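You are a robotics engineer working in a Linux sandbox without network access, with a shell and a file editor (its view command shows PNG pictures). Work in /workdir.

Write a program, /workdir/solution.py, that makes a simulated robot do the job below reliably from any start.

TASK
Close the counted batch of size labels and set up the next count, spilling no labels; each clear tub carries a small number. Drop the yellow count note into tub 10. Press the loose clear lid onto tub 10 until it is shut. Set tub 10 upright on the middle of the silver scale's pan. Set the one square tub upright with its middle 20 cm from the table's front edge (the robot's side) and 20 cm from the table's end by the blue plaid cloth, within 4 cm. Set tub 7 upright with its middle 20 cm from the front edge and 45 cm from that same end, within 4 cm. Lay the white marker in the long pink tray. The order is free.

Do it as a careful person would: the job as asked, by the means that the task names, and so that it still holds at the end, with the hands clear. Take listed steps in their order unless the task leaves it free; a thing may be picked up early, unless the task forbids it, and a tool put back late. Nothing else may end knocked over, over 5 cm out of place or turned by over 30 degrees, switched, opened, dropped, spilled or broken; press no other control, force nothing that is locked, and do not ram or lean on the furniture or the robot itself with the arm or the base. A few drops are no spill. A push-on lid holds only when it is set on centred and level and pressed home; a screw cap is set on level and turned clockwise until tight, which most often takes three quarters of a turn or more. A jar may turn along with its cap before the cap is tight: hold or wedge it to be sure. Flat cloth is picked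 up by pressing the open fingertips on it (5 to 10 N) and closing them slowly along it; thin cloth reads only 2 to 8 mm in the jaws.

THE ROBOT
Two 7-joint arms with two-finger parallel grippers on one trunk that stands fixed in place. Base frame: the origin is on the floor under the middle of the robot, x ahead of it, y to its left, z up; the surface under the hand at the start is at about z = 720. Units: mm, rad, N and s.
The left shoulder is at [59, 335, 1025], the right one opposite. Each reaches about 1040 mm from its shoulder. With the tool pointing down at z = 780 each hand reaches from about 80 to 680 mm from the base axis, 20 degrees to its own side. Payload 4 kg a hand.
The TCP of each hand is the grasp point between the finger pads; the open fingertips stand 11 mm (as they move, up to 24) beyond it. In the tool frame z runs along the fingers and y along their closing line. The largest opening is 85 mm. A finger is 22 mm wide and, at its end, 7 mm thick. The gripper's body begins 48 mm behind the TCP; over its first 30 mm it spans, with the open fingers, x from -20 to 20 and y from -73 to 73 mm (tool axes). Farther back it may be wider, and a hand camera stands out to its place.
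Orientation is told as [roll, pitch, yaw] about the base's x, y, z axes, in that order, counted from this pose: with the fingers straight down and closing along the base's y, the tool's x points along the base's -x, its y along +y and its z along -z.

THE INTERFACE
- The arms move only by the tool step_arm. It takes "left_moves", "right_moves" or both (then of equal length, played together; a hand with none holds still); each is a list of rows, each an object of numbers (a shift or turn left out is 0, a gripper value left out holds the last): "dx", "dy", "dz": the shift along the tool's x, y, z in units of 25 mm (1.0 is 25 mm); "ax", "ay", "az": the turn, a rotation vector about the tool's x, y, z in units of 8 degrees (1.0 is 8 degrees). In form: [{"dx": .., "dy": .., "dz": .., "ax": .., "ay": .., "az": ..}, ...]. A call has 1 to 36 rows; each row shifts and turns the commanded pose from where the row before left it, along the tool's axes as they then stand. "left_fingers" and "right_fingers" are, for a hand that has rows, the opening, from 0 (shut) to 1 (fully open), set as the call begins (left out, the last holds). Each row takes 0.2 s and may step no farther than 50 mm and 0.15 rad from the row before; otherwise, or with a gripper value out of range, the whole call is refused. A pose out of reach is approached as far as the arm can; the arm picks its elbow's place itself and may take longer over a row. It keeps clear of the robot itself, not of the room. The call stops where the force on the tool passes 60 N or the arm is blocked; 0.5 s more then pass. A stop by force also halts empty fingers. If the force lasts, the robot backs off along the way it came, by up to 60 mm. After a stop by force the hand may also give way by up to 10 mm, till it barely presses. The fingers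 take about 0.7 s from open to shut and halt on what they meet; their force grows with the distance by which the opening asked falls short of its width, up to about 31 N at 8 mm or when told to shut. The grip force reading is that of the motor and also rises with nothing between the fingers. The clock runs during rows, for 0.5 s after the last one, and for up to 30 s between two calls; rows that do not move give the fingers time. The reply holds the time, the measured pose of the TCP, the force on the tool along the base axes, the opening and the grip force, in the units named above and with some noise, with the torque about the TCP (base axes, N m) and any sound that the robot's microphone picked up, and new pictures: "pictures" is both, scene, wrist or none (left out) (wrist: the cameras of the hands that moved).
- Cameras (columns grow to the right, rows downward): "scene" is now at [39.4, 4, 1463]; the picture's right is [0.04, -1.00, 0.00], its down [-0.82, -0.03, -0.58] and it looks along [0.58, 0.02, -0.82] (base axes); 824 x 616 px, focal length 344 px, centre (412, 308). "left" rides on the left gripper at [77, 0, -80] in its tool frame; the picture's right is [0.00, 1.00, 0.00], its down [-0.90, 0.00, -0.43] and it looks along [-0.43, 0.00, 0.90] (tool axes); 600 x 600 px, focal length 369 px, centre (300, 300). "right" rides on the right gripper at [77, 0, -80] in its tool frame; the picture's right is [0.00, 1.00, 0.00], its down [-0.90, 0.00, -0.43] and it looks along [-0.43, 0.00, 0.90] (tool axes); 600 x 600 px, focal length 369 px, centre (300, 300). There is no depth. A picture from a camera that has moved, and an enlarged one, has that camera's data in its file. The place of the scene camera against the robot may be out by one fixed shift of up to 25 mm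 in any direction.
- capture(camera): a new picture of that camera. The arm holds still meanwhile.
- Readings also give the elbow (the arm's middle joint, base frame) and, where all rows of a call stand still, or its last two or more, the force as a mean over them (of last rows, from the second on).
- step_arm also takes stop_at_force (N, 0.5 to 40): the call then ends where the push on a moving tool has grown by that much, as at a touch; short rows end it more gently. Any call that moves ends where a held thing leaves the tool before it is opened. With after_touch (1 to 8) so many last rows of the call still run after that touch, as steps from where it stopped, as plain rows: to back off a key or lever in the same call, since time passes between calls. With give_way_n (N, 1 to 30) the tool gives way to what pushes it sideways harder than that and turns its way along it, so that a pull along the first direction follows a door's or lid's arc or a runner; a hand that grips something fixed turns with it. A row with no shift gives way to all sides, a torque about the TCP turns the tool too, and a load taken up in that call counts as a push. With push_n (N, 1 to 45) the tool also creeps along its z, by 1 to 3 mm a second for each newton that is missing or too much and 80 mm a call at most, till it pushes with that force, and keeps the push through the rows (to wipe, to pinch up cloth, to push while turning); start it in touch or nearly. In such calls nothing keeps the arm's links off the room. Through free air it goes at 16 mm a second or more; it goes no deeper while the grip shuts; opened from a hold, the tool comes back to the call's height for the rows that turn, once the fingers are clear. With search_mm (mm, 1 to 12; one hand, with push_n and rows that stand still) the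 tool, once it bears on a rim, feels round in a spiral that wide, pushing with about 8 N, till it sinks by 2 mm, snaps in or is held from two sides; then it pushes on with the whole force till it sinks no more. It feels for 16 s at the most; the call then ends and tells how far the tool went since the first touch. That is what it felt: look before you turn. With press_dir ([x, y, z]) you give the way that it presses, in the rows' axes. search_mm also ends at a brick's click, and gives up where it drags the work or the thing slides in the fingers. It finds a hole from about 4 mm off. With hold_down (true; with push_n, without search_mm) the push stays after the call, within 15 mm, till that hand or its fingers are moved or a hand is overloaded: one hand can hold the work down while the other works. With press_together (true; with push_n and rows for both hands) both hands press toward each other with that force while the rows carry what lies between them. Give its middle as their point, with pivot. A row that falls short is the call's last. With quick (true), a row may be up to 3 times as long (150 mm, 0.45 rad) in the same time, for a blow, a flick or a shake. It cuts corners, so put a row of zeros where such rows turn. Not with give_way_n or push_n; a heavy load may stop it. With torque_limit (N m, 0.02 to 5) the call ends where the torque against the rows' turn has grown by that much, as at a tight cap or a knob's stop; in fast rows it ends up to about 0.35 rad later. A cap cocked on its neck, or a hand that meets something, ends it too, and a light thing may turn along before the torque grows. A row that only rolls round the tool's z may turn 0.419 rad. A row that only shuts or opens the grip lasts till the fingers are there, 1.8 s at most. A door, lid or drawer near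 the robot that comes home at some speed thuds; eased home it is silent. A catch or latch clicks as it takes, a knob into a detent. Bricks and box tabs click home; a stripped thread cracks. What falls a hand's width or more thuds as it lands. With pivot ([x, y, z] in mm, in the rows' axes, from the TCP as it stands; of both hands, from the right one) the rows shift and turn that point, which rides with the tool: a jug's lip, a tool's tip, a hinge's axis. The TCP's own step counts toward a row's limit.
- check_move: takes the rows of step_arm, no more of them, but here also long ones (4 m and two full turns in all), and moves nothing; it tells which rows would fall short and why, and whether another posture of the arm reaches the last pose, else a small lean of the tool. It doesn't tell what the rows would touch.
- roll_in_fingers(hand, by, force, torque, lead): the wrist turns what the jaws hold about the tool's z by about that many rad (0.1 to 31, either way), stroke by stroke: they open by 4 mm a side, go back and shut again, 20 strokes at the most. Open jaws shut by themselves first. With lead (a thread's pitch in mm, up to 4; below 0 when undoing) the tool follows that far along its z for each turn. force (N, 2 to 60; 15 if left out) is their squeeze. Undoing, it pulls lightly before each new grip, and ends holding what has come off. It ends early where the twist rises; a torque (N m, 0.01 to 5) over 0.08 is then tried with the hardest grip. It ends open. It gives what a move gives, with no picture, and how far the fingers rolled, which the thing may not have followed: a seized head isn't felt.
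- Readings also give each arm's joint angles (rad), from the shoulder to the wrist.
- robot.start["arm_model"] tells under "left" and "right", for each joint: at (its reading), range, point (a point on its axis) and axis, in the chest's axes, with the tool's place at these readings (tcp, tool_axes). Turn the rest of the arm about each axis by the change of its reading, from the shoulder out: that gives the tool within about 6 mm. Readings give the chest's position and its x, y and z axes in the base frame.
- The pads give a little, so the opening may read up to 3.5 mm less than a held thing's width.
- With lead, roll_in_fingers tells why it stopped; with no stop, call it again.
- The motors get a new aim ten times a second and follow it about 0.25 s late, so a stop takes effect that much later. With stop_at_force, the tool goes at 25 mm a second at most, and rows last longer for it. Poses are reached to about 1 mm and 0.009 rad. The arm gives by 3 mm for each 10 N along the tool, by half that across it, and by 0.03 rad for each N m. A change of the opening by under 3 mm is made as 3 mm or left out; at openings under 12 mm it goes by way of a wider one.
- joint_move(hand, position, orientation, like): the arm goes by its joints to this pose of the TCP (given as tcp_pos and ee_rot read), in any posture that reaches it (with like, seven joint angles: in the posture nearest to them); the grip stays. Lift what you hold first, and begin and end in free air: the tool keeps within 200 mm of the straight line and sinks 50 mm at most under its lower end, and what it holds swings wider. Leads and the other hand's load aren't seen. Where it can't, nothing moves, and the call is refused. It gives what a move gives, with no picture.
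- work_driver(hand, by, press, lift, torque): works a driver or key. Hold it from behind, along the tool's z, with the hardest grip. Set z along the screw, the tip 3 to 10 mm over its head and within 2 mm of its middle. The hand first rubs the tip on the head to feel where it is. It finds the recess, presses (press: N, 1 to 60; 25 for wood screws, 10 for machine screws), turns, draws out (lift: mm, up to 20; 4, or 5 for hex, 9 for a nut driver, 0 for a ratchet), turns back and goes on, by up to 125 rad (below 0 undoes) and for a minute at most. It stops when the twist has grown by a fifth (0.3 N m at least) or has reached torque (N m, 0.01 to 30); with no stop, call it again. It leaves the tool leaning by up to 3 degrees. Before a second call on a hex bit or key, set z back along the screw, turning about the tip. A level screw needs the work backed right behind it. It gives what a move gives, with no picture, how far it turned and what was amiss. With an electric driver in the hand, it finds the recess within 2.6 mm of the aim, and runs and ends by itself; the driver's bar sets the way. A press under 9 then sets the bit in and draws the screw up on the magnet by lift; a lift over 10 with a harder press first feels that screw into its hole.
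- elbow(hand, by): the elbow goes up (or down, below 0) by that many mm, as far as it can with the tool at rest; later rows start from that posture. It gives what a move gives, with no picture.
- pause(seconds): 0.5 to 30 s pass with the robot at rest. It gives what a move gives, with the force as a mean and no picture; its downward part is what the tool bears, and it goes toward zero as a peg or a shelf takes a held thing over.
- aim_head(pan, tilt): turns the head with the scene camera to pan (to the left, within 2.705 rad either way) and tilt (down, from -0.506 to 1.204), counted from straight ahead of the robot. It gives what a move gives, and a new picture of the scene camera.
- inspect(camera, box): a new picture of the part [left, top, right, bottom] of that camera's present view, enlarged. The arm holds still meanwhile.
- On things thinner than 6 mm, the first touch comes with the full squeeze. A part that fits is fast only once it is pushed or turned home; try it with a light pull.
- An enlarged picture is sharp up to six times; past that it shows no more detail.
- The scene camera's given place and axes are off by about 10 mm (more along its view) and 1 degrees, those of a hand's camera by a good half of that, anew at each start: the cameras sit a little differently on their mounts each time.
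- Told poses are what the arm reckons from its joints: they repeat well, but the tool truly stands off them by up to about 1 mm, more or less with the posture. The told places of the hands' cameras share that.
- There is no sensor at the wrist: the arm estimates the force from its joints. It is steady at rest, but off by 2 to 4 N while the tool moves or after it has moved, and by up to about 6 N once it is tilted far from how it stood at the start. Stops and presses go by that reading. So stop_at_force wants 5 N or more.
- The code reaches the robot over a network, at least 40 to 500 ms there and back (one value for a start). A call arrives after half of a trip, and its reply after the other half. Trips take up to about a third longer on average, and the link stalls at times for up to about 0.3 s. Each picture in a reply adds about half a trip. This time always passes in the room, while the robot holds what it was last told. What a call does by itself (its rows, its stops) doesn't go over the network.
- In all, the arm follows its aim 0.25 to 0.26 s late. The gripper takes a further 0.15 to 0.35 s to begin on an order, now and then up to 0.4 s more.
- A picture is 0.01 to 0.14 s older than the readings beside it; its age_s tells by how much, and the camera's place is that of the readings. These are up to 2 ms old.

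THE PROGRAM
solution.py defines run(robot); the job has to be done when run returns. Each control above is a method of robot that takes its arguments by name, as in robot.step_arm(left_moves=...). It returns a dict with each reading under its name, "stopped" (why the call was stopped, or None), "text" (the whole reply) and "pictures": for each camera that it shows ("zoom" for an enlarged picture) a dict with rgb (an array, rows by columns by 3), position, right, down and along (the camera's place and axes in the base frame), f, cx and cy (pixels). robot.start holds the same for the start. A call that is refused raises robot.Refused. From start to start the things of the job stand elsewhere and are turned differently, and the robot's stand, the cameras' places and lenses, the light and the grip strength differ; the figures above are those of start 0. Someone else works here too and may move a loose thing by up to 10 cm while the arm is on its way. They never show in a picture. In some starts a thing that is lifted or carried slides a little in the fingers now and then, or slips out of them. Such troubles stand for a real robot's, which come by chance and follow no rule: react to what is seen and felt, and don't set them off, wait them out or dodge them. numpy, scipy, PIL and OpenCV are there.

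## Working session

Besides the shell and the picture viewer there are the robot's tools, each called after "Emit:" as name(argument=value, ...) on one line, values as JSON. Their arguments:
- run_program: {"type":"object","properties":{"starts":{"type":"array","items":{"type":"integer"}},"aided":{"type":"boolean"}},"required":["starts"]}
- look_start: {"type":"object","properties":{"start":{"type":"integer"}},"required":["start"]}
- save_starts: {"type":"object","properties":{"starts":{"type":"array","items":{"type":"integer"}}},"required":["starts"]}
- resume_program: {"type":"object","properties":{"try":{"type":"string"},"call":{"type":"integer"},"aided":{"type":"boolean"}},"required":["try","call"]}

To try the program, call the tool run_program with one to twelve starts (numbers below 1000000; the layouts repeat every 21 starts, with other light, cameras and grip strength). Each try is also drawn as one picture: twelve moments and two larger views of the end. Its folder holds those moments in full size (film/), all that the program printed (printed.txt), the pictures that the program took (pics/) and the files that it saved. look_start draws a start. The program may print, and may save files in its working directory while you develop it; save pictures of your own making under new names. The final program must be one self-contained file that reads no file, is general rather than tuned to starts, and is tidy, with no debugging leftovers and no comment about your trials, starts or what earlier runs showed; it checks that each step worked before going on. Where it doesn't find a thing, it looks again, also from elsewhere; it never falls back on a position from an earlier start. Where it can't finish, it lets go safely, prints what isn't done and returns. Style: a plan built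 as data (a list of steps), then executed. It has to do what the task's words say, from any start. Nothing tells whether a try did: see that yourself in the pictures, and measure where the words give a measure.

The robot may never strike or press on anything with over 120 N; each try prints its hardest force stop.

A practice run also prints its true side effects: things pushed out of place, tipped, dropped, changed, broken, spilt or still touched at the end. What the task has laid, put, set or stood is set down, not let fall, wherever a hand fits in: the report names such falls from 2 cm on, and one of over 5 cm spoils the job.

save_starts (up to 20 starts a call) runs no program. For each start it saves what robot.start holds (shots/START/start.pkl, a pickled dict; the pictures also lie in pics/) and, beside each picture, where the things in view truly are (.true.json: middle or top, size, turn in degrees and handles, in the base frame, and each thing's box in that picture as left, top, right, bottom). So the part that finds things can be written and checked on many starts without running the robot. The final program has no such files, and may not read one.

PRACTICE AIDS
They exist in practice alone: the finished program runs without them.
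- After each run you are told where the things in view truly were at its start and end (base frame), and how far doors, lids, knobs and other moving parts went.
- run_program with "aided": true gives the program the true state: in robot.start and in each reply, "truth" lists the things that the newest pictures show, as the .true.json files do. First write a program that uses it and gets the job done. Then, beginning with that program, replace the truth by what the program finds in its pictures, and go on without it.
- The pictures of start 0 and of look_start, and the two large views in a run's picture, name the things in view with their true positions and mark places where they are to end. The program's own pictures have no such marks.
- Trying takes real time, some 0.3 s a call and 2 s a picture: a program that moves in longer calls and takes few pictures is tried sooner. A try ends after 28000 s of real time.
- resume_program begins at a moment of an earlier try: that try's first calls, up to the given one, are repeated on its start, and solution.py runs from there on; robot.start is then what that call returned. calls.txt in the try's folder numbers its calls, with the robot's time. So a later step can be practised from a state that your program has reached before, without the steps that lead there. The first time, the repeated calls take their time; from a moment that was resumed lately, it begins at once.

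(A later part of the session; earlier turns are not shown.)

```bash
cd /workdir; ls; ls dev; ls runs | tail -20; wc -l dev/p*.py; cat dev/build.sh; cat dev/lg.sh
```

```text
dev
my
pics
runs
shots
solution.py
start0
summ.py
base.py
build.sh
c1.py
c2.py
c3.py
c4.py
c5.py
debug.py
dims.py
e1.py
e2.py
e3.py
e4.py
e5.py
e6.py
e7.py
ed.py
k1.py
kin.py
lg.sh
lib.py
mk.sh
mont.py
mounts.pkl
p1_motion.py
p2_vision.py
p3_hand.py
p4_world.py
p5_job.py
sm.py
t1.py
t2.py
v1.py
v2.py
v3.py
x1.py
xp.sh
010_start10
011_start8
012_start0
012_start11
012_start17
012_start3
012_start4
012_start8
013_start8
014_start8
015_start0
015_start8
016_start8
017_start8
018_start8
019_start8
020_start8
021_start0
021_start17
021_start4
  194 dev/p1_motion.py
  389 dev/p2_vision.py
  176 dev/p3_hand.py
  230 dev/p4_world.py
  431 dev/p5_job.py
 1420 total
#!/bin/sh
# build.sh [extra files...]: parts + extras -> solution.py
cd /workdir; cat dev/p[0-9]_*.py "$@" > solution.py; python3 -m pyflakes solution.py 2>/dev/null | head; python3 -c "import ast;ast.parse(open('solution.py').read())"; wc -l solution.py
#!/usr/bin/env python3
# lg.sh run from to [f]: compact log, best fit of each thing a call; f = only fits/prints
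import sys,re
run,a,b=sys.argv[1],int(sys.argv[2]),int(sys.argv[3]); only=len(sys.argv)>4
L=[l.rstrip('\n') for l in open(f'/workdir/runs/{run}/log.txt') if l.startswith('[') and a<=int(l[1:l.index(']')])<=b]
best={}
for l in L:
    m=re.match(r'\[(\d+)\] +fit ([^\[]+)\[.* s ([\d.]+) v',l)
    if m and float(m[3])>best.get((m[1],m[2]),(-1,))[0]: best[m[1],m[2]]=(float(m[3]),l)
keep={v[1] for v in best.values()}
for l in L:
    if ' fit ' in l:
        if l not in keep: continue
        keep.discard(l)
    elif only and not re.search('PRINT|=====|number|heard|left the tool',l): continue
    l=re.sub(r' t\d+ ',' ',l).replace('step_ ','').replace(' tilt 0.0','')
    l=re.sub(r"\{'\w+_fingers': ([\d.]+)\}",r'f\1',l); l=re.sub(r"\{'stop_at_force': (\d+)\}",r's\1',l)
    l=re.sub(r'\["stopped in row (\d+) \([a-z ]+\): the force on the tool changed.*',r'TOUCH\1',l); l=re.sub(r"\['stopped in row (\d+) \([a-z ]+\): the held thing left.*",r'LEFT\1',l)
    l=re.sub(r'tilt (0|None|90) *$','',l); l=re.sub(r' +',' ',l).replace('[ ','[').replace(' ]',']').replace('.]',']').replace('-0. ','0 ').replace('. ',' ')
    if not re.search(r'TOUCH|push|LEFT| s\d',l): l=re.sub(r' F \[.*?\]','',l)
    print(l[:150])
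```

```bash
cd /workdir; cat dev/p5*.py
```

```text
# ---------------------------------------------------------------- taking and setting down

HOVER = 110.0
LID_WELL = 3.3              # the lid's sunken middle lies this far under its outline


@dataclass
class Grip:
    hold: Pose              # the tool in the thing's frame
    opening: float          # with which the jaws come up to the thing
    widths: tuple           # what they read once they have it
    cost: float
    feel: bool = False      # the fingertips first feel for the surface under them


def wall_grips(shape, pose):
    """An open tub is pinched by the middle of a wall, best the one toward the robot."""
    for side, flip, lean in product(range(4), (90, -90), (0, -12, 12, -25, 25)):
        out = heading(90 * side)
        half = (shape.length, shape.width)[side % 2] / 2 - 3
        axes = turn(np.cross(Z, out), 11) @ turn(out, lean) @ down(90 * side + flip)
        cost = abs(lean) / 15 + half / 40 + 3 * (pose.R @ out)[0]
        yield Grip(tips_at(half * out + 18 * axes[:, 2], axes), 28, (3, 11), cost)


def rim_grips(shape, pose):
    """The lid, and the tub under it, are pinched by the lid's raised rim, best a long side."""
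    for side, flip in product(range(4), (90, -90)):
        half = (shape.length, shape.width)[side % 2] / 2 - 5
        hold = tips_at(half * heading(90 * side) - LID_WELL * Z, down(90 * side + flip))
        yield Grip(hold, 26, (8, 15), half / 8, feel=True)


def barrel_grips(shape, pose):
    """The marker is taken across its barrel, with the fingertips just clear of the table."""
    for flip, roll, lean in product((0, 180), (0, -8, 8, -15, 15), (0, -12, 12, -22, 22, -32, 32)):
        axes = turn(X, roll) @ turn(Y, lean) @ down(flip)
        lowest = abs(axes[2, :2]) @ (11, 19)
        tips = 8 * X + axes[:, 2] * (shape.height - lowest) / -axes[2, 2]
        yield Grip(tips_at(tips, axes), 24, (9.5, 17), abs(roll) / 7 + (lean / 18) ** 2, feel=True)


GRIPS = {TUB_7: wall_grips, SQUARE_TUB: wall_grips, LID: rim_grips, SHUT_TUB: rim_grips,
         MARKER: barrel_grips}


@dataclass
class Carry:
    hand: Hand
    grip: Grip
    way: list               # the thing's poses from over its place to over the goal
    goal: Pose


def ways_over(world, shape, goal):
    """Ways for the thing, each as low as what stands in between allows, with their costs.

    It is best drawn toward the table's front first, out from among its neighbours."""
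    start, underside = world.where[shape], shape.underside()
    front = -world.table.R[:, 0]
    pull = min(150.0, (goal.p - start.p) @ front)
    lowest = max(start.p[2] + 18, goal.p[2] + 10)
    for cost, via in [(2, [])] + [(0, [start.shifted(pull * front)])] * int(pull > 30):
        for z in np.arange(lowest, lowest + 90, 6):
            way = [level(at_height(pose.p, z), pose.yaw) for pose in (start, *via, goal)]
            swept = np.array([pose.apply(underside) for pose in spaced(way, 12, 8)])
            if world.room(swept, [shape]) > 8:
                yield cost + (z - lowest) / 8 + abs(wrap(goal.yaw - start.yaw)) / 90, way
                break


def plan_carry(world, shape, goals):
    """The easiest hand, grip, way and goal, such that the arm reaches and the hand hits nothing."""
    start = world.where[shape]
    ways = [(cost + rank / 3, way, goal) for rank, goal in enumerate(goals)
            for cost, way in ways_over(world, shape, goal)]
    options = []
    for hand, grip in product(world.hands, GRIPS[shape](shape, start)):
        approach = [(start @ grip.hold).backed(HOVER), start @ grip.hold]
        room = world.hand_room(approach, grip.opening, [shape, *world.under(shape, start)])
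        if room > 1 and hand.reaches(approach):
            for cost, way, goal in ways:
                stretch = sum(norm((pose @ grip.hold).p - hand.shoulder) for pose in (start, goal))
                twist = abs(wrap(approach[1].facing - hand.rest.facing))
                cost += grip.cost + stretch / 400 + twist / 300 + max(0.0, 12 - room) / 3
                options.append((cost, Carry(hand, grip, way, goal)))
    options.sort(key=lambda option: option[0])
    for least_room, (_, plan) in product((8, 1), options):
        route = [pose @ plan.grip.hold for pose in (start, *plan.way, plan.goal)]
        route = [route[0].backed(HOVER), *route, route[-1].backed(60)]
        apart_from = [shape, *world.under(shape, plan.goal)]
        if (world.hand_room(route[2:], plan.grip.opening, apart_from) > least_room
                and plan.hand.reaches(route)):
            return plan
    raise Blocked(f"no hand can bring {shape.name} to its place")


def fetch(world, shape, plan):
    """Takes the thing and carries it along the way; gives the tool's pose in the thing's frame."""
    hand, grip = world.use(plan.hand), plan.grip
    hand.travel((world.where[shape] @ grip.hold).backed(HOVER), grip.opening)
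    pose = world.confirm(shape, hand)
    grasp = pose @ grip.hold
    hand.move(grasp.backed(35))
    if grip.feel:
        hand.feel(grasp)
        hand.move(hand.pose.shifted(0.7 * Z))
    else:
        hand.move(grasp, stride=10, stop_at_force=8)
    hold = pose.inverse() @ hand.pose
    if not grip.widths[0] < hand.grip(0) < grip.widths[1]:
        raise Trouble(f"the jaws read {hand.opening:.1f} mm on {shape.name}")
    hand.taken_at, world.carried = hand.pose, (shape, hold)
    hand.move(level(at_height(pose.p, plan.way[0].p[2]), pose.yaw) @ hold, stride=8)
    hand.move(*(pose @ hold for pose in plan.way[1:]), stride=20)
    if not grip.widths[0] < hand.opening < grip.widths[1]:
        hand.taken_at = None
        raise Trouble(f"{shape.name} is no longer in the jaws")
    return hold


def release(world, pose, opening):
    """Opens the fingers and draws them back; the thing is expected in this pose."""
    hand, (shape, _) = world.working, world.carried
    hand.taken_at = world.carried = None
    world.note_place(shape, pose)
    hand.grip(opening)
    hand.move(hand.pose.backed(30), stride=10)


def transfer(world, shape, goals, onto=None):
    """Brings a thing, just seen, to the easiest of these poses that is free."""
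    goals = [goal for goal in goals if set(world.under(shape, goal)) <= {onto}]
    if not goals:
        raise Blocked(f"the place for {shape.name} is taken")
    plan = plan_carry(world, shape, goals)
    landing = plan.goal @ fetch(world, shape, plan)
    plan.hand.move(landing.shifted(10 * Z), stride=10)
    plan.hand.lower(landing.shifted(1.5 * Z), early=10)
    release(world, plan.goal, 19 if shape is MARKER else plan.grip.opening)


def stands_at(pose, point, mm):
    return norm((pose.p - point)[:2]) < mm and abs(pose.p[2] - point[2]) < 6 and pose.tilt < 4


# ---------------------------------------------------------------- the note

NOTE_INSET = 6.0            # the note's middle lies this far inside the table's end to be pinched


def note_pinch(world, hand, table, point):
    """The way in to pinch the note where it overhangs the table's end; None if out of reach."""
    out = world.side * table.R[:, 1]
    for skew in (0, 8, 16):
        axes = turn(Z, skew * world.side) @ turn(np.cross(Z, out), 62) @ down(table.yaw + 180)
        beyond = 3 + skew / 5 - (point - table.p) @ out
        pinch = tips_at(at_height(point + beyond * out, TABLE_Z + 2), axes)
        route = [pinch.backed(40).shifted(70 * Z), pinch.backed(40), pinch]
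        if hand.reaches(route):
            return route
    return None


def slide_note(world, hand):
    """Slides the note under shut fingertips until it overhangs the table's end."""
    note, table = world.where[NOTE], world.table
    for from_front, yaw in product((100, 140, 180, 220, 60), (180, 135, 90, 225, 45)):
        goal = level(world.on_table(from_front, NOTE_INSET) + Z,
                     note.yaw + wrap(table.yaw - note.yaw, 90))
        end = tips_at(world.on_table(from_front, NOTE_INSET + 8), down(table.yaw + yaw * world.side))
        route = [(note @ goal.inverse() @ end).backed(HOVER), note @ goal.inverse() @ end, end]
        if (world.hand_room(route, 0) > 5 and hand.reaches(route)
                and note_pinch(world, hand, table, goal.p)):
            break
    else:
        raise Blocked("the note has no free way to the table's end")
    hand.travel(route[0], 0)
    start = world.confirm(NOTE, hand) @ goal.inverse() @ end
    hand.move(start.backed(15))
    hand.feel(start)
    world.where[NOTE] = goal
    hand.follow([Pose(at_height(end.p, hand.pose.p[2]), end.R)], 15, push_n=4)
    hand.follow([hand.pose.backed(30)], 10)


def take_note(world, hand):
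    for _ in range(3):
        note = world.locate(NOTE, hand)
        table = fit(world.corner, [world.last_view], world.table)
        inset = world.side * (table.p - note.p) @ table.R[:, 1]
        route = note_pinch(world, hand, table, note.p)
        if inset < NOTE_INSET + 4 and abs(wrap(note.yaw - table.yaw, 90)) < 15 and route:
            break
        slide_note(world, hand)
    else:
        raise Trouble("the note does not slide to the table's end")
    hand.travel(route[0].shifted(60 * Z), 30)
    hand.move(*route[:2])
    hand.move(route[2], stride=10, stop_at_force=8)
    width = hand.grip(0)
    if not 0.5 < width < 5:
        raise Trouble(f"the jaws read {width:.1f} mm on the note")
    inward = -world.side * table.R[:, 1]
    hand.taken_at = route[2].shifted(100 * inward + 15 * Z)
    world.carried = (NOTE, note.inverse() @ hand.pose)
    hand.move(route[2].shifted(15 * Z), stride=10)
    hand.move(route[2].shifted(100 * inward + 60 * Z), stride=20)
    hand.move(Pose(at_height(note.p + 130 * inward, TABLE_Z + 130), down(table.yaw + 180)), stride=25)


def way_to_drop(hand, tub):
    """From where the hand is to over the tub, then down till the note hangs between its walls."""
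    ways = [[hand.pose, *(tips_at(tub.p + rise * Z, down(tub.yaw + yaw)) for rise in (76, 0))]
            for yaw in (0, 180, 90, 270)]
    ways.sort(key=lambda way: way[0].gap(way[1])[1])
    return max(ways, key=lambda way: min(hand.arm.margin(way), 0.15))


def drop_note(world):
    hand = world.hands[int(world.side < 0)]
    tub = world.locate(TUB_10, hand)
    take_note(world, hand)
    hand.move(way_to_drop(hand, tub)[1], stride=25)
    if not world.is_still_there(TUB_10, hand):
        tub = world.locate(TUB_10, hand)
    way = way_to_drop(hand, tub)
    hand.move(way[1], stride=25)
    hand.move(way[2], stride=15, stop_at_force=8)
    if hand.opening < 0.5:
        hand.taken_at = None
        raise Trouble("the note is no longer in the jaws")
    release(world, level(at_height(tub.p, TABLE_Z + NOTE.height), 0), 28)


def note_is_in_tub(world):
    """The note left the fingers over tub 10, and shows in there or else nowhere beside it."""
    tub, note = world.where.get(TUB_10), world.where.get(NOTE)
    if not world.note_dropped and tub and note and TUB_10.distance(tub, note.p) < 0:
        tub = world.locate(TUB_10)
        floor = tub.apply(grid(np.arange(-70, 70), np.arange(-45, 45), -35))
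        if np.sum(world.last_view.sample(yellow, floor) > NOTE_YELLOW) < 60:
            for note in world.candidates(NOTE, world.survey()):
                if TUB_10.distance(tub, note.p) > 0 and world.examine(NOTE, note, None, False):
                    world.where[NOTE] = note
                    return False
        world.note_dropped = True
        del world.where[NOTE]
    return world.note_dropped


# ---------------------------------------------------------------- the lid

def lid_seats(tub):
    seat = level(at_height(tub.p, TABLE_Z + LID_ON_TUB), tub.yaw)
    return [seat, seat @ HALF_TURN]


def lid_is_seated(world):
    lid, seat = world.where[LID], lid_seats(world.where[TUB_10])[0]
    return stands_at(lid, seat.p, 3.5) and abs(wrap(lid.yaw - seat.yaw, 180)) < 3


def set_lid_on(world):
    """Lays the lid on tub 10, after a look that shows both the held lid and the tub's rim."""
    plan = plan_carry(world, LID, lid_seats(world.where[TUB_10]))
    hand, hold = plan.hand, fetch(world, LID, plan)
    aside = 23 * hold.R[:, 0] + 22 * heading(bearing(hold.p)) + 45 * Z
    hand.move(plan.goal @ hold.shifted(aside), stride=15)
    views = [hand.look()]
    expected = hand.pose @ hold.inverse()
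    lid = fit(LID, views, expected)
    tub, share = match(TUB_10, views, world.where[TUB_10], loose=False)
    if support(LID, views, lid)[0] < 0.6:
        raise Trouble("the lid has shifted in the fingers")
    if share < 0.6:
        raise Trouble("tub 10 is no longer where it was")
    world.where[TUB_10] = tub
    seat = min(lid_seats(tub), key=lambda pose: pose.gap(lid)[1])
    landing = seat @ lid.inverse() @ hand.pose
    hand.move(landing.shifted(25 * Z), landing.shifted(10 * Z), stride=10)
    hand.settle(landing.shifted(10 * Z))
    hand.lower(landing.shifted(1.5 * Z), early=4)
    release(world, seat, 24)


def press_lid(world):
    """Presses the middle of the lid till it is heard to snap."""
    lid = world.where[LID]
    hand = world.use(world.hand_for(lid.p))
    presses = [tips_at(lid.p - LID_WELL * Z, down(hand.pose.facing + yaw)) for yaw in (0, 45, -45, 90, -90, 180)]
    press = max(presses, key=lambda pose: hand.reaches([pose]))
    hand.travel(press.backed(HOVER), 0)
    world.confirm(LID, hand)
    hand.move(press.backed(15))
    hand.feel(press)
    world.link.heard = ""
    for force in (15, 30, 38):
        if "snap" not in world.link.heard:
            hand.step([{}] * 5, push_n=force)
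    hand.follow([hand.pose.backed(40)], 10)
    if "snap" not in world.link.heard:
        raise Trouble("the lid did not snap")
    world.where[SHUT_TUB] = level(at_height(lid.p, TABLE_Z + SHUT_TUB.height), lid.yaw)
    del world.where[LID], world.where[TUB_10]


def shut_tub(world):
    lid = world.locate(LID)
    if lid.p[2] < TABLE_Z + 30:
        world.locate(TUB_10)
    set_lid_on(world)
    world.locate(LID)
    if not lid_is_seated(world):
        raise Trouble("the lid lies off the tub's rim")
    press_lid(world)


def tub_is_shut(world):
    return SHUT_TUB in world.where


# ---------------------------------------------------------------- the other steps

def pan_middle(world):
    return world.where[SCALE].apply([-18, 0, SHUT_TUB.height])


def weigh_tub(world):
    goals = [level(pan_middle(world), world.where[SCALE].yaw + yaw) for yaw in (0, 180, 90, 270)]
    transfer(world, SHUT_TUB, goals, SCALE)


def tub_is_on_scale(world):
    world.locate(SCALE)
    return stands_at(world.locate(SHUT_TUB), pan_middle(world), 10)


def set_tub(world, shape, from_front, from_end):
    point = world.on_table(from_front, from_end) + shape.height * Z
    transfer(world, shape, [level(point, world.where[shape].yaw + yaw) for yaw in (0, 30, -30)])


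def tub_is_set(world, shape, from_front, from_end):
    return stands_at(world.locate(shape), world.on_table(from_front, from_end) + shape.height * Z, 18)


def lay_marker(world):
    tray = world.where[TRAY]
    places = [level((along, 0, MARKER_IN_TRAY - TRAY.height), yaw)
              for along in (0, 40, -40, 80, -80) for yaw in (0, 180)]
    goals = [tray @ place @ level((-MARKER.beyond[0] / 2, 0, 0), 0) for place in places]
    transfer(world, MARKER, goals, TRAY)


def marker_is_in_tray(world):
    tray = world.locate(TRAY)
    marker = tray.inverse() @ world.locate(MARKER)
    return bool(np.all(abs(marker.apply([[-52, 0, 0], [77, 0, 0]])[:, :2]) < (205, 13)))


# ---------------------------------------------------------------- the plan

@dataclass
class Step:
    words: str
    act: object
    check: object           # looks, and tells whether the step's aim holds
    arguments: tuple = ()
    needs: object = None    # the act of a step that has to be done before


PLAN = [
    Step("drop the note into tub 10", drop_note, note_is_in_tub),
    Step("press the lid onto tub 10", shut_tub, tub_is_shut, needs=drop_note),
    Step("lay the marker in the tray", lay_marker, marker_is_in_tray),
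    Step("set tub 10 on the scale", weigh_tub, tub_is_on_scale, needs=shut_tub),
    Step("set the square tub in its place", set_tub, tub_is_set, (SQUARE_TUB, 200, 200)),
    Step("set tub 7 in its place", set_tub, tub_is_set, (TUB_7, 200, 450)),
]
TRIES = 4                   # at one step, before the next is taken up
ROUNDS = 3                  # through the plan; the last one finds nothing left to do


def recover(world, words, trouble):
    print(f"{words}: {trouble}")
    try:
        world.let_go()
    except world.troubles as further:
        print(f"{words}: {further}")


def perform(world, step):
    """Looks whether the step's aim holds and acts till it does; tells whether it holds."""
    for tries_left in range(TRIES, -1, -1):
        try:
            if step.check(world, *step.arguments):
                return True
            if tries_left:
                world.acts += 1
                step.act(world, *step.arguments)
        except world.troubles as trouble:
            recover(world, step.words, trouble)
            if isinstance(trouble, Blocked):
                break
    return False


def work_through(world):
    """Goes through the plan until a round needs no act; gives the steps that are not done."""
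    for _ in range(ROUNDS):
        undone, acts_before = [], world.acts
        for step in PLAN:
            if step.needs in [other.act for other in undone] or not perform(world, step):
                undone.append(step)
        if world.acts == acts_before:
            break
    return undone


def run(robot):
    world = World(robot)
    stock = Step("look over the table", World.take_stock, World.has_stock)
    undone = work_through(world) if perform(world, stock) else PLAN
    perform(world, Step("take the hands away", World.park, World.is_parked))
    for step in undone:
        print(f"Not done: {step.words}.")
    if not undone:
        print("All steps are done.")
```

```bash
cd /workdir; cat dev/p3*.py dev/p4*.py
```

```text
# ---------------------------------------------------------------- a hand

CAMERA = np.array([77.0, 0.0, -80.0])
SIGHT = turn(Y, -15) @ Z    # a line of sight of the hand camera that passes clear of the fingers


@cache
def hand_points(opening):
    """Points that fill out the fingers, the gripper's body and the camera, in the tool frame."""
    body = np.array(list(product((-38, 38), (-55, 55), (-80, -150))))
    camera = CAMERA + np.array(list(product((-25, 25), (-48, 48), (-30, 16))))
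    parts = gripper_parts(opening) + [body, camera]
    return np.unique(np.round([a + part * (b - a) for corners in parts
                               for a, b in combinations(corners, 2) for part in (0, 0.5, 1)]), axis=0)


def spaced(route, mm, degrees):
    """The poses of a route, filled in to no more than this far apart."""
    poses = [route[0]]
    for a, b in zip(route, route[1:]):
        count = max(1, math.ceil(max(np.divide(a.gap(b), (mm, degrees)))))
        poses += [a.toward(b, (k + 1) / count) for k in range(count)]
    return poses


class Hand:
    def __init__(self, link, side):
        self.link, self.side = link, side
        self.sign = 1 if side == "left" else -1
        self.arm = Kinematics(link.robot.start, side)
        self.shoulder = np.array([59.0, 335.0 * self.sign, 1025.0])
        self.rest = Pose(np.array([400.0, 520.0 * self.sign, 1040.0]), down(90 * self.sign))
        self.mount = None
        self.taken_at = None        # where the hand closed on what it holds

    @property
    def pose(self):
        readings = self.link.readings
        axes = Rotation.from_euler("xyz", readings[f"{self.side}_ee_rot"]).as_matrix()
        return Pose(np.array(readings[f"{self.side}_tcp_pos"], float), axes @ FINGERS_DOWN)

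    @property
    def opening(self):
        return min(max(self.link.readings[f"{self.side}_grip_width"], 0.0), OPEN)

    def step(self, rows, opening=None, **options):
        options[f"{self.side}_moves"] = rows
        if opening is not None:
            options[f"{self.side}_fingers"] = opening / OPEN
        reply = self.link("step_arm", **options)
        if "left the tool" in (reply["stopped"] or ""):
            self.taken_at = None
            raise Trouble(f"what the {self.side} hand held has left its fingers")
        return reply

    def follow(self, route, stride, **options):
        """Moves in straight lines, stride mm to a row; tells why it stopped, or None."""
        poses = spaced([self.pose, *route], stride, min(7.0, max(2.0, stride / 4)))
        steps = [a.inverse() @ b for a, b in zip(poses, poses[1:])]
        rows = [dict(zip(("dx", "dy", "dz", "ax", "ay", "az"),
                         np.r_[step.p / 25, np.degrees(rotvec(step.R)) / 8].tolist()))
                for step in steps]
        for first in range(0, len(rows), 36):
            stopped = self.step(rows[first:first + 36], **options)["stopped"]
            if stopped:
                return stopped
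        return None

    def move(self, *route, stride=35, **options):
        stopped = self.follow(route, stride, **options)
        if stopped:
            raise Trouble(f"the {self.side} hand met something: {stopped}")
        if self.pose.gap(route[-1])[0] > 8:
            raise Trouble(f"the {self.side} hand did not get where it was sent")

    def settle(self, goal):
        for _ in range(3):
            if max(np.divide(self.pose.gap(goal), (0.6, 0.4))) > 1:
                self.move(goal, stride=10)

    def lower(self, goal, early):
        """Goes slowly down to the goal, or to a touch that comes at most this early; tells which."""
        for _ in range(2):
            touched = self.follow([goal], 2.5, stop_at_force=5) is not None
            if self.pose.p[2] < goal.p[2] + early:
                return touched
        raise Trouble(f"the {self.side} hand met something on its way down")

    def feel(self, expected):
        """Brings the fingertips onto the surface that they should meet at about this pose."""
        self.move(expected.shifted(6 * Z), stride=10, stop_at_force=8)
        if not self.lower(expected.shifted(-6 * Z), early=10):
            raise Trouble(f"the {self.side} hand felt nothing under its fingers")

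    def grip(self, opening):
        self.step([{}], opening)
        self.step([{}])
        return self.opening

    def rise(self):
        """Draws the hand back along its fingers, and up to the height for travel."""
        here = self.pose
        if here.p[2] < TRAVEL_Z - 5:
            out = here.backed(min(60.0, TRAVEL_Z - here.p[2]))
            routes = [[out, Pose(at_height(out.p, TRAVEL_Z) - inward * heading(bearing(
                out.p - self.shoulder)), out.R)] for inward in (0, 40, 80)]
            self.follow(max(routes, key=lambda route: min(self.arm.margin(route), 0.1)), 35)

    def travel(self, goal, opening=OPEN):
        """Takes the hand over everything to a pose in free air; what it holds, it keeps."""
        mm, degrees = self.pose.gap(goal)
        low = min(self.pose.p[2], goal.p[2]) < TABLE_Z + 125
        if mm > (30 if low else 150) or degrees > 25 or self.arm.margin([self.pose, goal]) < 0.1:
            self.rise()
            self.swing(Pose(at_height(goal.p, max(goal.p[2], TRAVEL_Z)), goal.R))
        if self.taken_at is None and abs(self.opening - opening) > 3:
            self.step([{}], opening)
        if max(np.divide(self.pose.gap(goal), (3, 2))) > 1:
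            self.move(goal)

    def swing(self, goal):
        posture = self.arm.posture(goal)
        angles = Rotation.from_matrix(goal.R @ FINGERS_DOWN).as_euler("xyz")
        like = {} if posture is None else {"like": posture.tolist()}
        reply = self.link("joint_move", hand=self.side, position=goal.p.tolist(),
                          orientation=angles.tolist(), **like)
        if reply["stopped"]:
            raise Trouble(f"the {self.side} arm was stopped: {reply['stopped']}")

    def reaches(self, route, margin=0.15):
        """Whether the arm can come down to the route's first pose and follow it."""
        first = route[0]
        above = Pose(at_height(first.p, max(first.p[2], TRAVEL_Z)), first.R)
        return self.arm.margin([above, *route]) > margin

    def vantage(self, point, distance, yaw=None, ray=-Z):
        """A pose within reach in which the camera sees the point, as nearly as may be along the ray."""
        yaw = self.pose.facing if yaw is None else yaw
        outward = heading(bearing(point - self.shoulder))
        options = []
        for slant, roll in product((0, 12, 24, 36), range(0, 360, 20)):
            sight = turn(np.cross(outward, Z), slant) @ ray
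            upright = down(roll)
            axes = Rotation.align_vectors([sight], [upright @ SIGHT])[0].as_matrix() @ upright
            pose = Pose(point - distance * sight - axes @ CAMERA, axes)
            cost = slant / 8 + pose.tilt / 12 + abs(wrap(pose.facing - yaw)) / 80
            options.append((cost, pose))
        for _, pose in sorted(options, key=lambda option: option[0]):
            if pose.p[2] > TABLE_Z + 125 and self.reaches([pose], 0.25):
                return pose
        raise Trouble(f"the {self.side} hand cannot get a view of that place")

    def capture(self):
        picture = self.link("capture", camera=self.side)["pictures"][self.side]
        return picture, self.pose, self.opening

    def look(self):
        picture, tool, opening = self.capture()
        return View(picture, self.mount, tool, opening)

    def magnify(self, point, half=45):
        """An enlarged view of the place around a point."""
        readings = View(self.link.readings["pictures"][self.side], self.mount)
        column, row = np.clip(readings.pixels(point), half, 600 - half).astype(int).tolist()
        box = [column - half, row - half, column + half, row + half]
        return View(self.link("inspect", camera=self.side, box=box)["pictures"]["zoom"], self.mount)

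    def put_back(self):
        """Brings what is held down again where it was taken."""
        if self.taken_at is not None:
            origin, self.taken_at = self.taken_at, None
            over = Pose(at_height(origin.p, max(self.pose.p[2], origin.p[2] + 15)), origin.R)
            self.follow([over], 15, stop_at_force=8)
            self.follow([Pose(at_height(self.pose.p, origin.p[2]), self.pose.R)], 3, stop_at_force=5)


# ---------------------------------------------------------------- keeping track of the things

THINGS = (NOTE, LID, TUB_10, TUB_7, SQUARE_TUB, SCALE, TRAY, MARKER)
WORK_MIDDLE, WORK_REACH = np.array([620.0, 0.0, TABLE_Z]), (360, 600)
# Looks at the table for each hand: ahead, to its own side, the camera's distance, the hand's yaw.
SURVEY = ((430, 330, 400, 100), (520, 170, 270, 40), (480, 40, 380, 100),
          (740, 90, 360, 180), (720, 340, 380, 170))
CLOSE = 230.0
STRAYS = 250.0              # a thing once seen close is not sought farther than this from there


def match(shape, views, guess, loose=True):
    """The outline fitted near the guess, and how well the pictures bear it out."""
    pose = fit(shape, views, guess)
    share, seen = support(shape, views, pose)
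    if loose and shape.band and share < 0.8:
        free = fit(shape, views, pose, LOOSE, (5.0, 4.0, 3.0, 2.0, 1.6, 1.6))
        free_share, free_seen = support(shape, views, free)
        rise = abs(free.p[2] - guess.p[2])
        if free_share > max(share + 0.15, 0.85) and rise < 25:
            flat = level(at_height(free.p, guess.p[2]), free.yaw)
            pose, share, seen = flat if free.tilt < 5 and rise < 7 else free, free_share, free_seen
    pose = vetted(shape, views, pose)
    return pose, share if pose is not None and seen > 0.4 else 0.0


class World:
    """Both hands, and where the things were last seen."""

    def __init__(self, robot):
        self.link = Link(robot)
        self.hands = [Hand(self.link, "left"), Hand(self.link, "right")]
        self.where = {}
        self.seen_close = set()
        self.numbered = {}          # where each tub stood when its number was read
        self.carried = None         # the thing in the working hand, and the tool in its frame
        self.note_dropped = False
        self.corner = None          # the table's corner by the cloth, and its pose
        self.table = None
        self.side = 1
        self.working = None
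        self.last_view = None
        self.acts = 0
        self.troubles = (Trouble, robot.Refused)

    def use(self, hand):
        """Makes room for this hand."""
        if self.working not in (None, hand):
            self.working.travel(self.working.rest)
        self.working = hand
        return hand

    def park(self):
        self.use(None)

    def is_parked(self):
        return self.working is None

    def hand_for(self, point):
        """The hand at work if the point is not far over on the other side, else the nearer one."""
        if self.working is not None and point[1] * self.working.sign > -80:
            return self.working
        return self.hands[int(point[1] < 0)]

    def survey(self):
        """Views of the whole work place; the first ones also calibrate the hand cameras."""
        views = []
        for hand in self.hands:
            self.use(hand)
            shots = []
            for ahead, aside, distance, yaw in SURVEY:
                point = np.array([ahead, aside * hand.sign, TABLE_Z])
                hand.travel(hand.vantage(point, distance, yaw * hand.sign))
                shots.append(hand.capture())
            if hand.mount is None:
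                middle = WORK_MIDDLE + 150 * hand.sign * Y
                hand.mount = find_mount([View(picture) for picture, _, _ in shots], middle)
            views += [View(picture, hand.mount, tool, opening) for picture, tool, opening in shots]
        return views

    def take_stock(self):
        for hand in self.hands:
            hand.rise()
            hand.swing(hand.rest)
        views = self.survey()
        self.side = cloth_side(views)
        self.corner = TableCorner("the table", 280, -450 * self.side, 0, 0, wooden)
        guesses = search(self.corner, views, np.array([330, 480 * self.side, TABLE_Z]), 200, (-20, 20))
        self.table, share = match(self.corner, views, guesses[0]) if guesses else (None, 0.0)
        if share < 0.4:
            raise Trouble("the table's corner is not to be seen")
        for shape in THINGS:
            for lead in self.candidates(shape, views)[:1]:
                self.where[shape] = lead

    def has_stock(self):
        return bool(self.where)

    def candidates(self, shape, views):
        """The places on the table where the thing may be, the likeliest first."""
        guesses = search(shape, views, WORK_MIDDLE + shape.height * Z, WORK_REACH, count=6)
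        matches = [match(shape, views, guess, loose=False) for guess in guesses]
        return [pose for pose, share in sorted(matches, key=lambda found: -found[1]) if share > 0.35]

    def leads(self, shape):
        if shape in self.where:
            yield self.where[shape]
        for lead in self.candidates(shape, self.survey()):
            if shape not in self.seen_close or norm(lead.p - self.where[shape].p) < STRAYS:
                yield lead

    def look_at(self, shape, pose, hand=None, aslant=False):
        """A close view, from above or aslant; the tray is to lie across the picture."""
        hand = self.use(hand or self.hand_for(pose.p))
        yaw = hand.pose.facing + 120 * aslant
        if shape is TRAY:
            yaw += wrap(pose.yaw + 90 - yaw, 180)
        distance = max(CLOSE, 0.8 * shape.length) + 40 * aslant
        hand.travel(hand.vantage(pose.p, distance, yaw, turn(X, -20 * aslant * hand.sign) @ -Z))
        self.last_view = hand.look()
        return self.last_view

    def heights(self, shape):
        """The heights at which the outline may be: on the table, or where the thing may stand."""
        others = {LID: [LID_ON_TUB], SHUT_TUB: [SCALE.height + SHUT_TUB.height],
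                  MARKER: [MARKER_IN_TRAY]}
        return [TABLE_Z + height for height in [shape.height] + others.get(shape, [])]

    def examine(self, shape, lead, hand, aslant):
        """The thing's pose from a close look near the lead, or None."""
        for _ in range(3):
            views = [self.look_at(shape, lead, hand, aslant)]
            pose, share = match(shape, views, lead, loose=False)
            if share < 0.88:
                guesses = [guess for z in self.heights(shape)
                           for guess in search(shape, views, at_height(lead.p, z), 125, count=2)]
                pose, share = max([(pose, share)] + [match(shape, views, guess) for guess in guesses],
                                  key=lambda found: found[1])
            if share < 0.5 or norm(pose.p - lead.p) < 30:
                return pose if share > shape.sure else None
            lead = pose
        return None

    def locate(self, shape, hand=None):
        """Where the thing is now; if need be it is sought from other sides and all over the table."""
        unread = []
        for lead in self.leads(shape):
            pose = self.examine(shape, lead, hand, False) or self.examine(shape, lead, hand, True)
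            number = pose and self.number_on(shape, pose)
            if number == shape.number:
                return self.note_place(shape, pose)
            if pose and not number:
                unread.append(pose)
        if not unread:
            raise Blocked(f"{shape.name} is not to be seen")
        print(f"No number can be read on what looks like {shape.name}.")
        return self.note_place(shape, unread[0])

    def note_place(self, shape, pose):
        self.where[shape] = pose
        self.numbered[shape] = pose.p
        self.seen_close.add(shape)
        return pose

    def number_on(self, shape, pose):
        """The number on a tub's stickers, unless it was read in this place; None if illegible."""
        if not shape.number or (shape in self.numbered and norm(self.numbered[shape] - pose.p) < 40):
            return shape.number
        hand, number = self.working, None
        frames = [sticker(shape, end) for end in (pose, pose @ HALF_TURN)]
        for frame in sorted(frames, key=lambda frame: norm(frame.p - hand.shoulder)):
            ray = (heading(bearing(frame.R[:, 2])) - 1.1 * Z) / math.hypot(1, 1.1)
            try:
                vantage = hand.vantage(frame.p, 290, ray=ray)
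            except Trouble:
                continue
            hand.travel(vantage)
            hand.look()
            number = read_number(hand.magnify(frame.p), frame) or number
            if number == shape.number:
                break
        return number

    def is_still_there(self, shape, hand):
        """A last look from where the hand is; what is still in its place is noted more exactly."""
        known = self.where[shape]
        pose, share = match(shape, [hand.look()], known)
        if share < shape.sure - 0.1 or max(np.divide(known.gap(pose), (4, 4))) > 1:
            return False
        self.where[shape] = pose
        return True

    def confirm(self, shape, hand):
        if not self.is_still_there(shape, hand):
            raise Trouble(f"{shape.name} is no longer where it was")
        return self.where[shape]

    def let_go(self):
        """After a trouble: puts back what is still held, notes where the thing was left, gets clear."""
        hand, carried, self.carried = self.working, self.carried, None
        if hand is None:
            return
        hand.put_back()
        if carried is not None:
            shape, hold = carried
            left = hand.pose @ hold.inverse()
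            self.where[shape] = level(at_height(left.p, TABLE_Z + shape.height), left.yaw)
        if hand.opening < 20:
            hand.grip(hand.opening + 12)
        hand.rise()

    def room(self, points, apart_from=()):
        """How far these points stay from the known things."""
        return min(float(shape.distance(pose, points).min())
                   for shape, pose in self.where.items() if shape not in (NOTE, *apart_from))

    def under(self, shape, pose):
        """The other things that this one touches in that pose."""
        underside = pose.apply(shape.underside())
        return [other for other, place in self.where.items()
                if other is not shape and other.distance(place, underside).min() < 2]

    def hand_room(self, route, opening, apart_from=()):
        points = hand_points(opening)
        return self.room(np.array([pose.apply(points) for pose in spaced(route, 25, 10)]), apart_from)

    def on_table(self, from_front, from_end):
        return self.table.apply([from_front, -from_end * self.side, 0])
```

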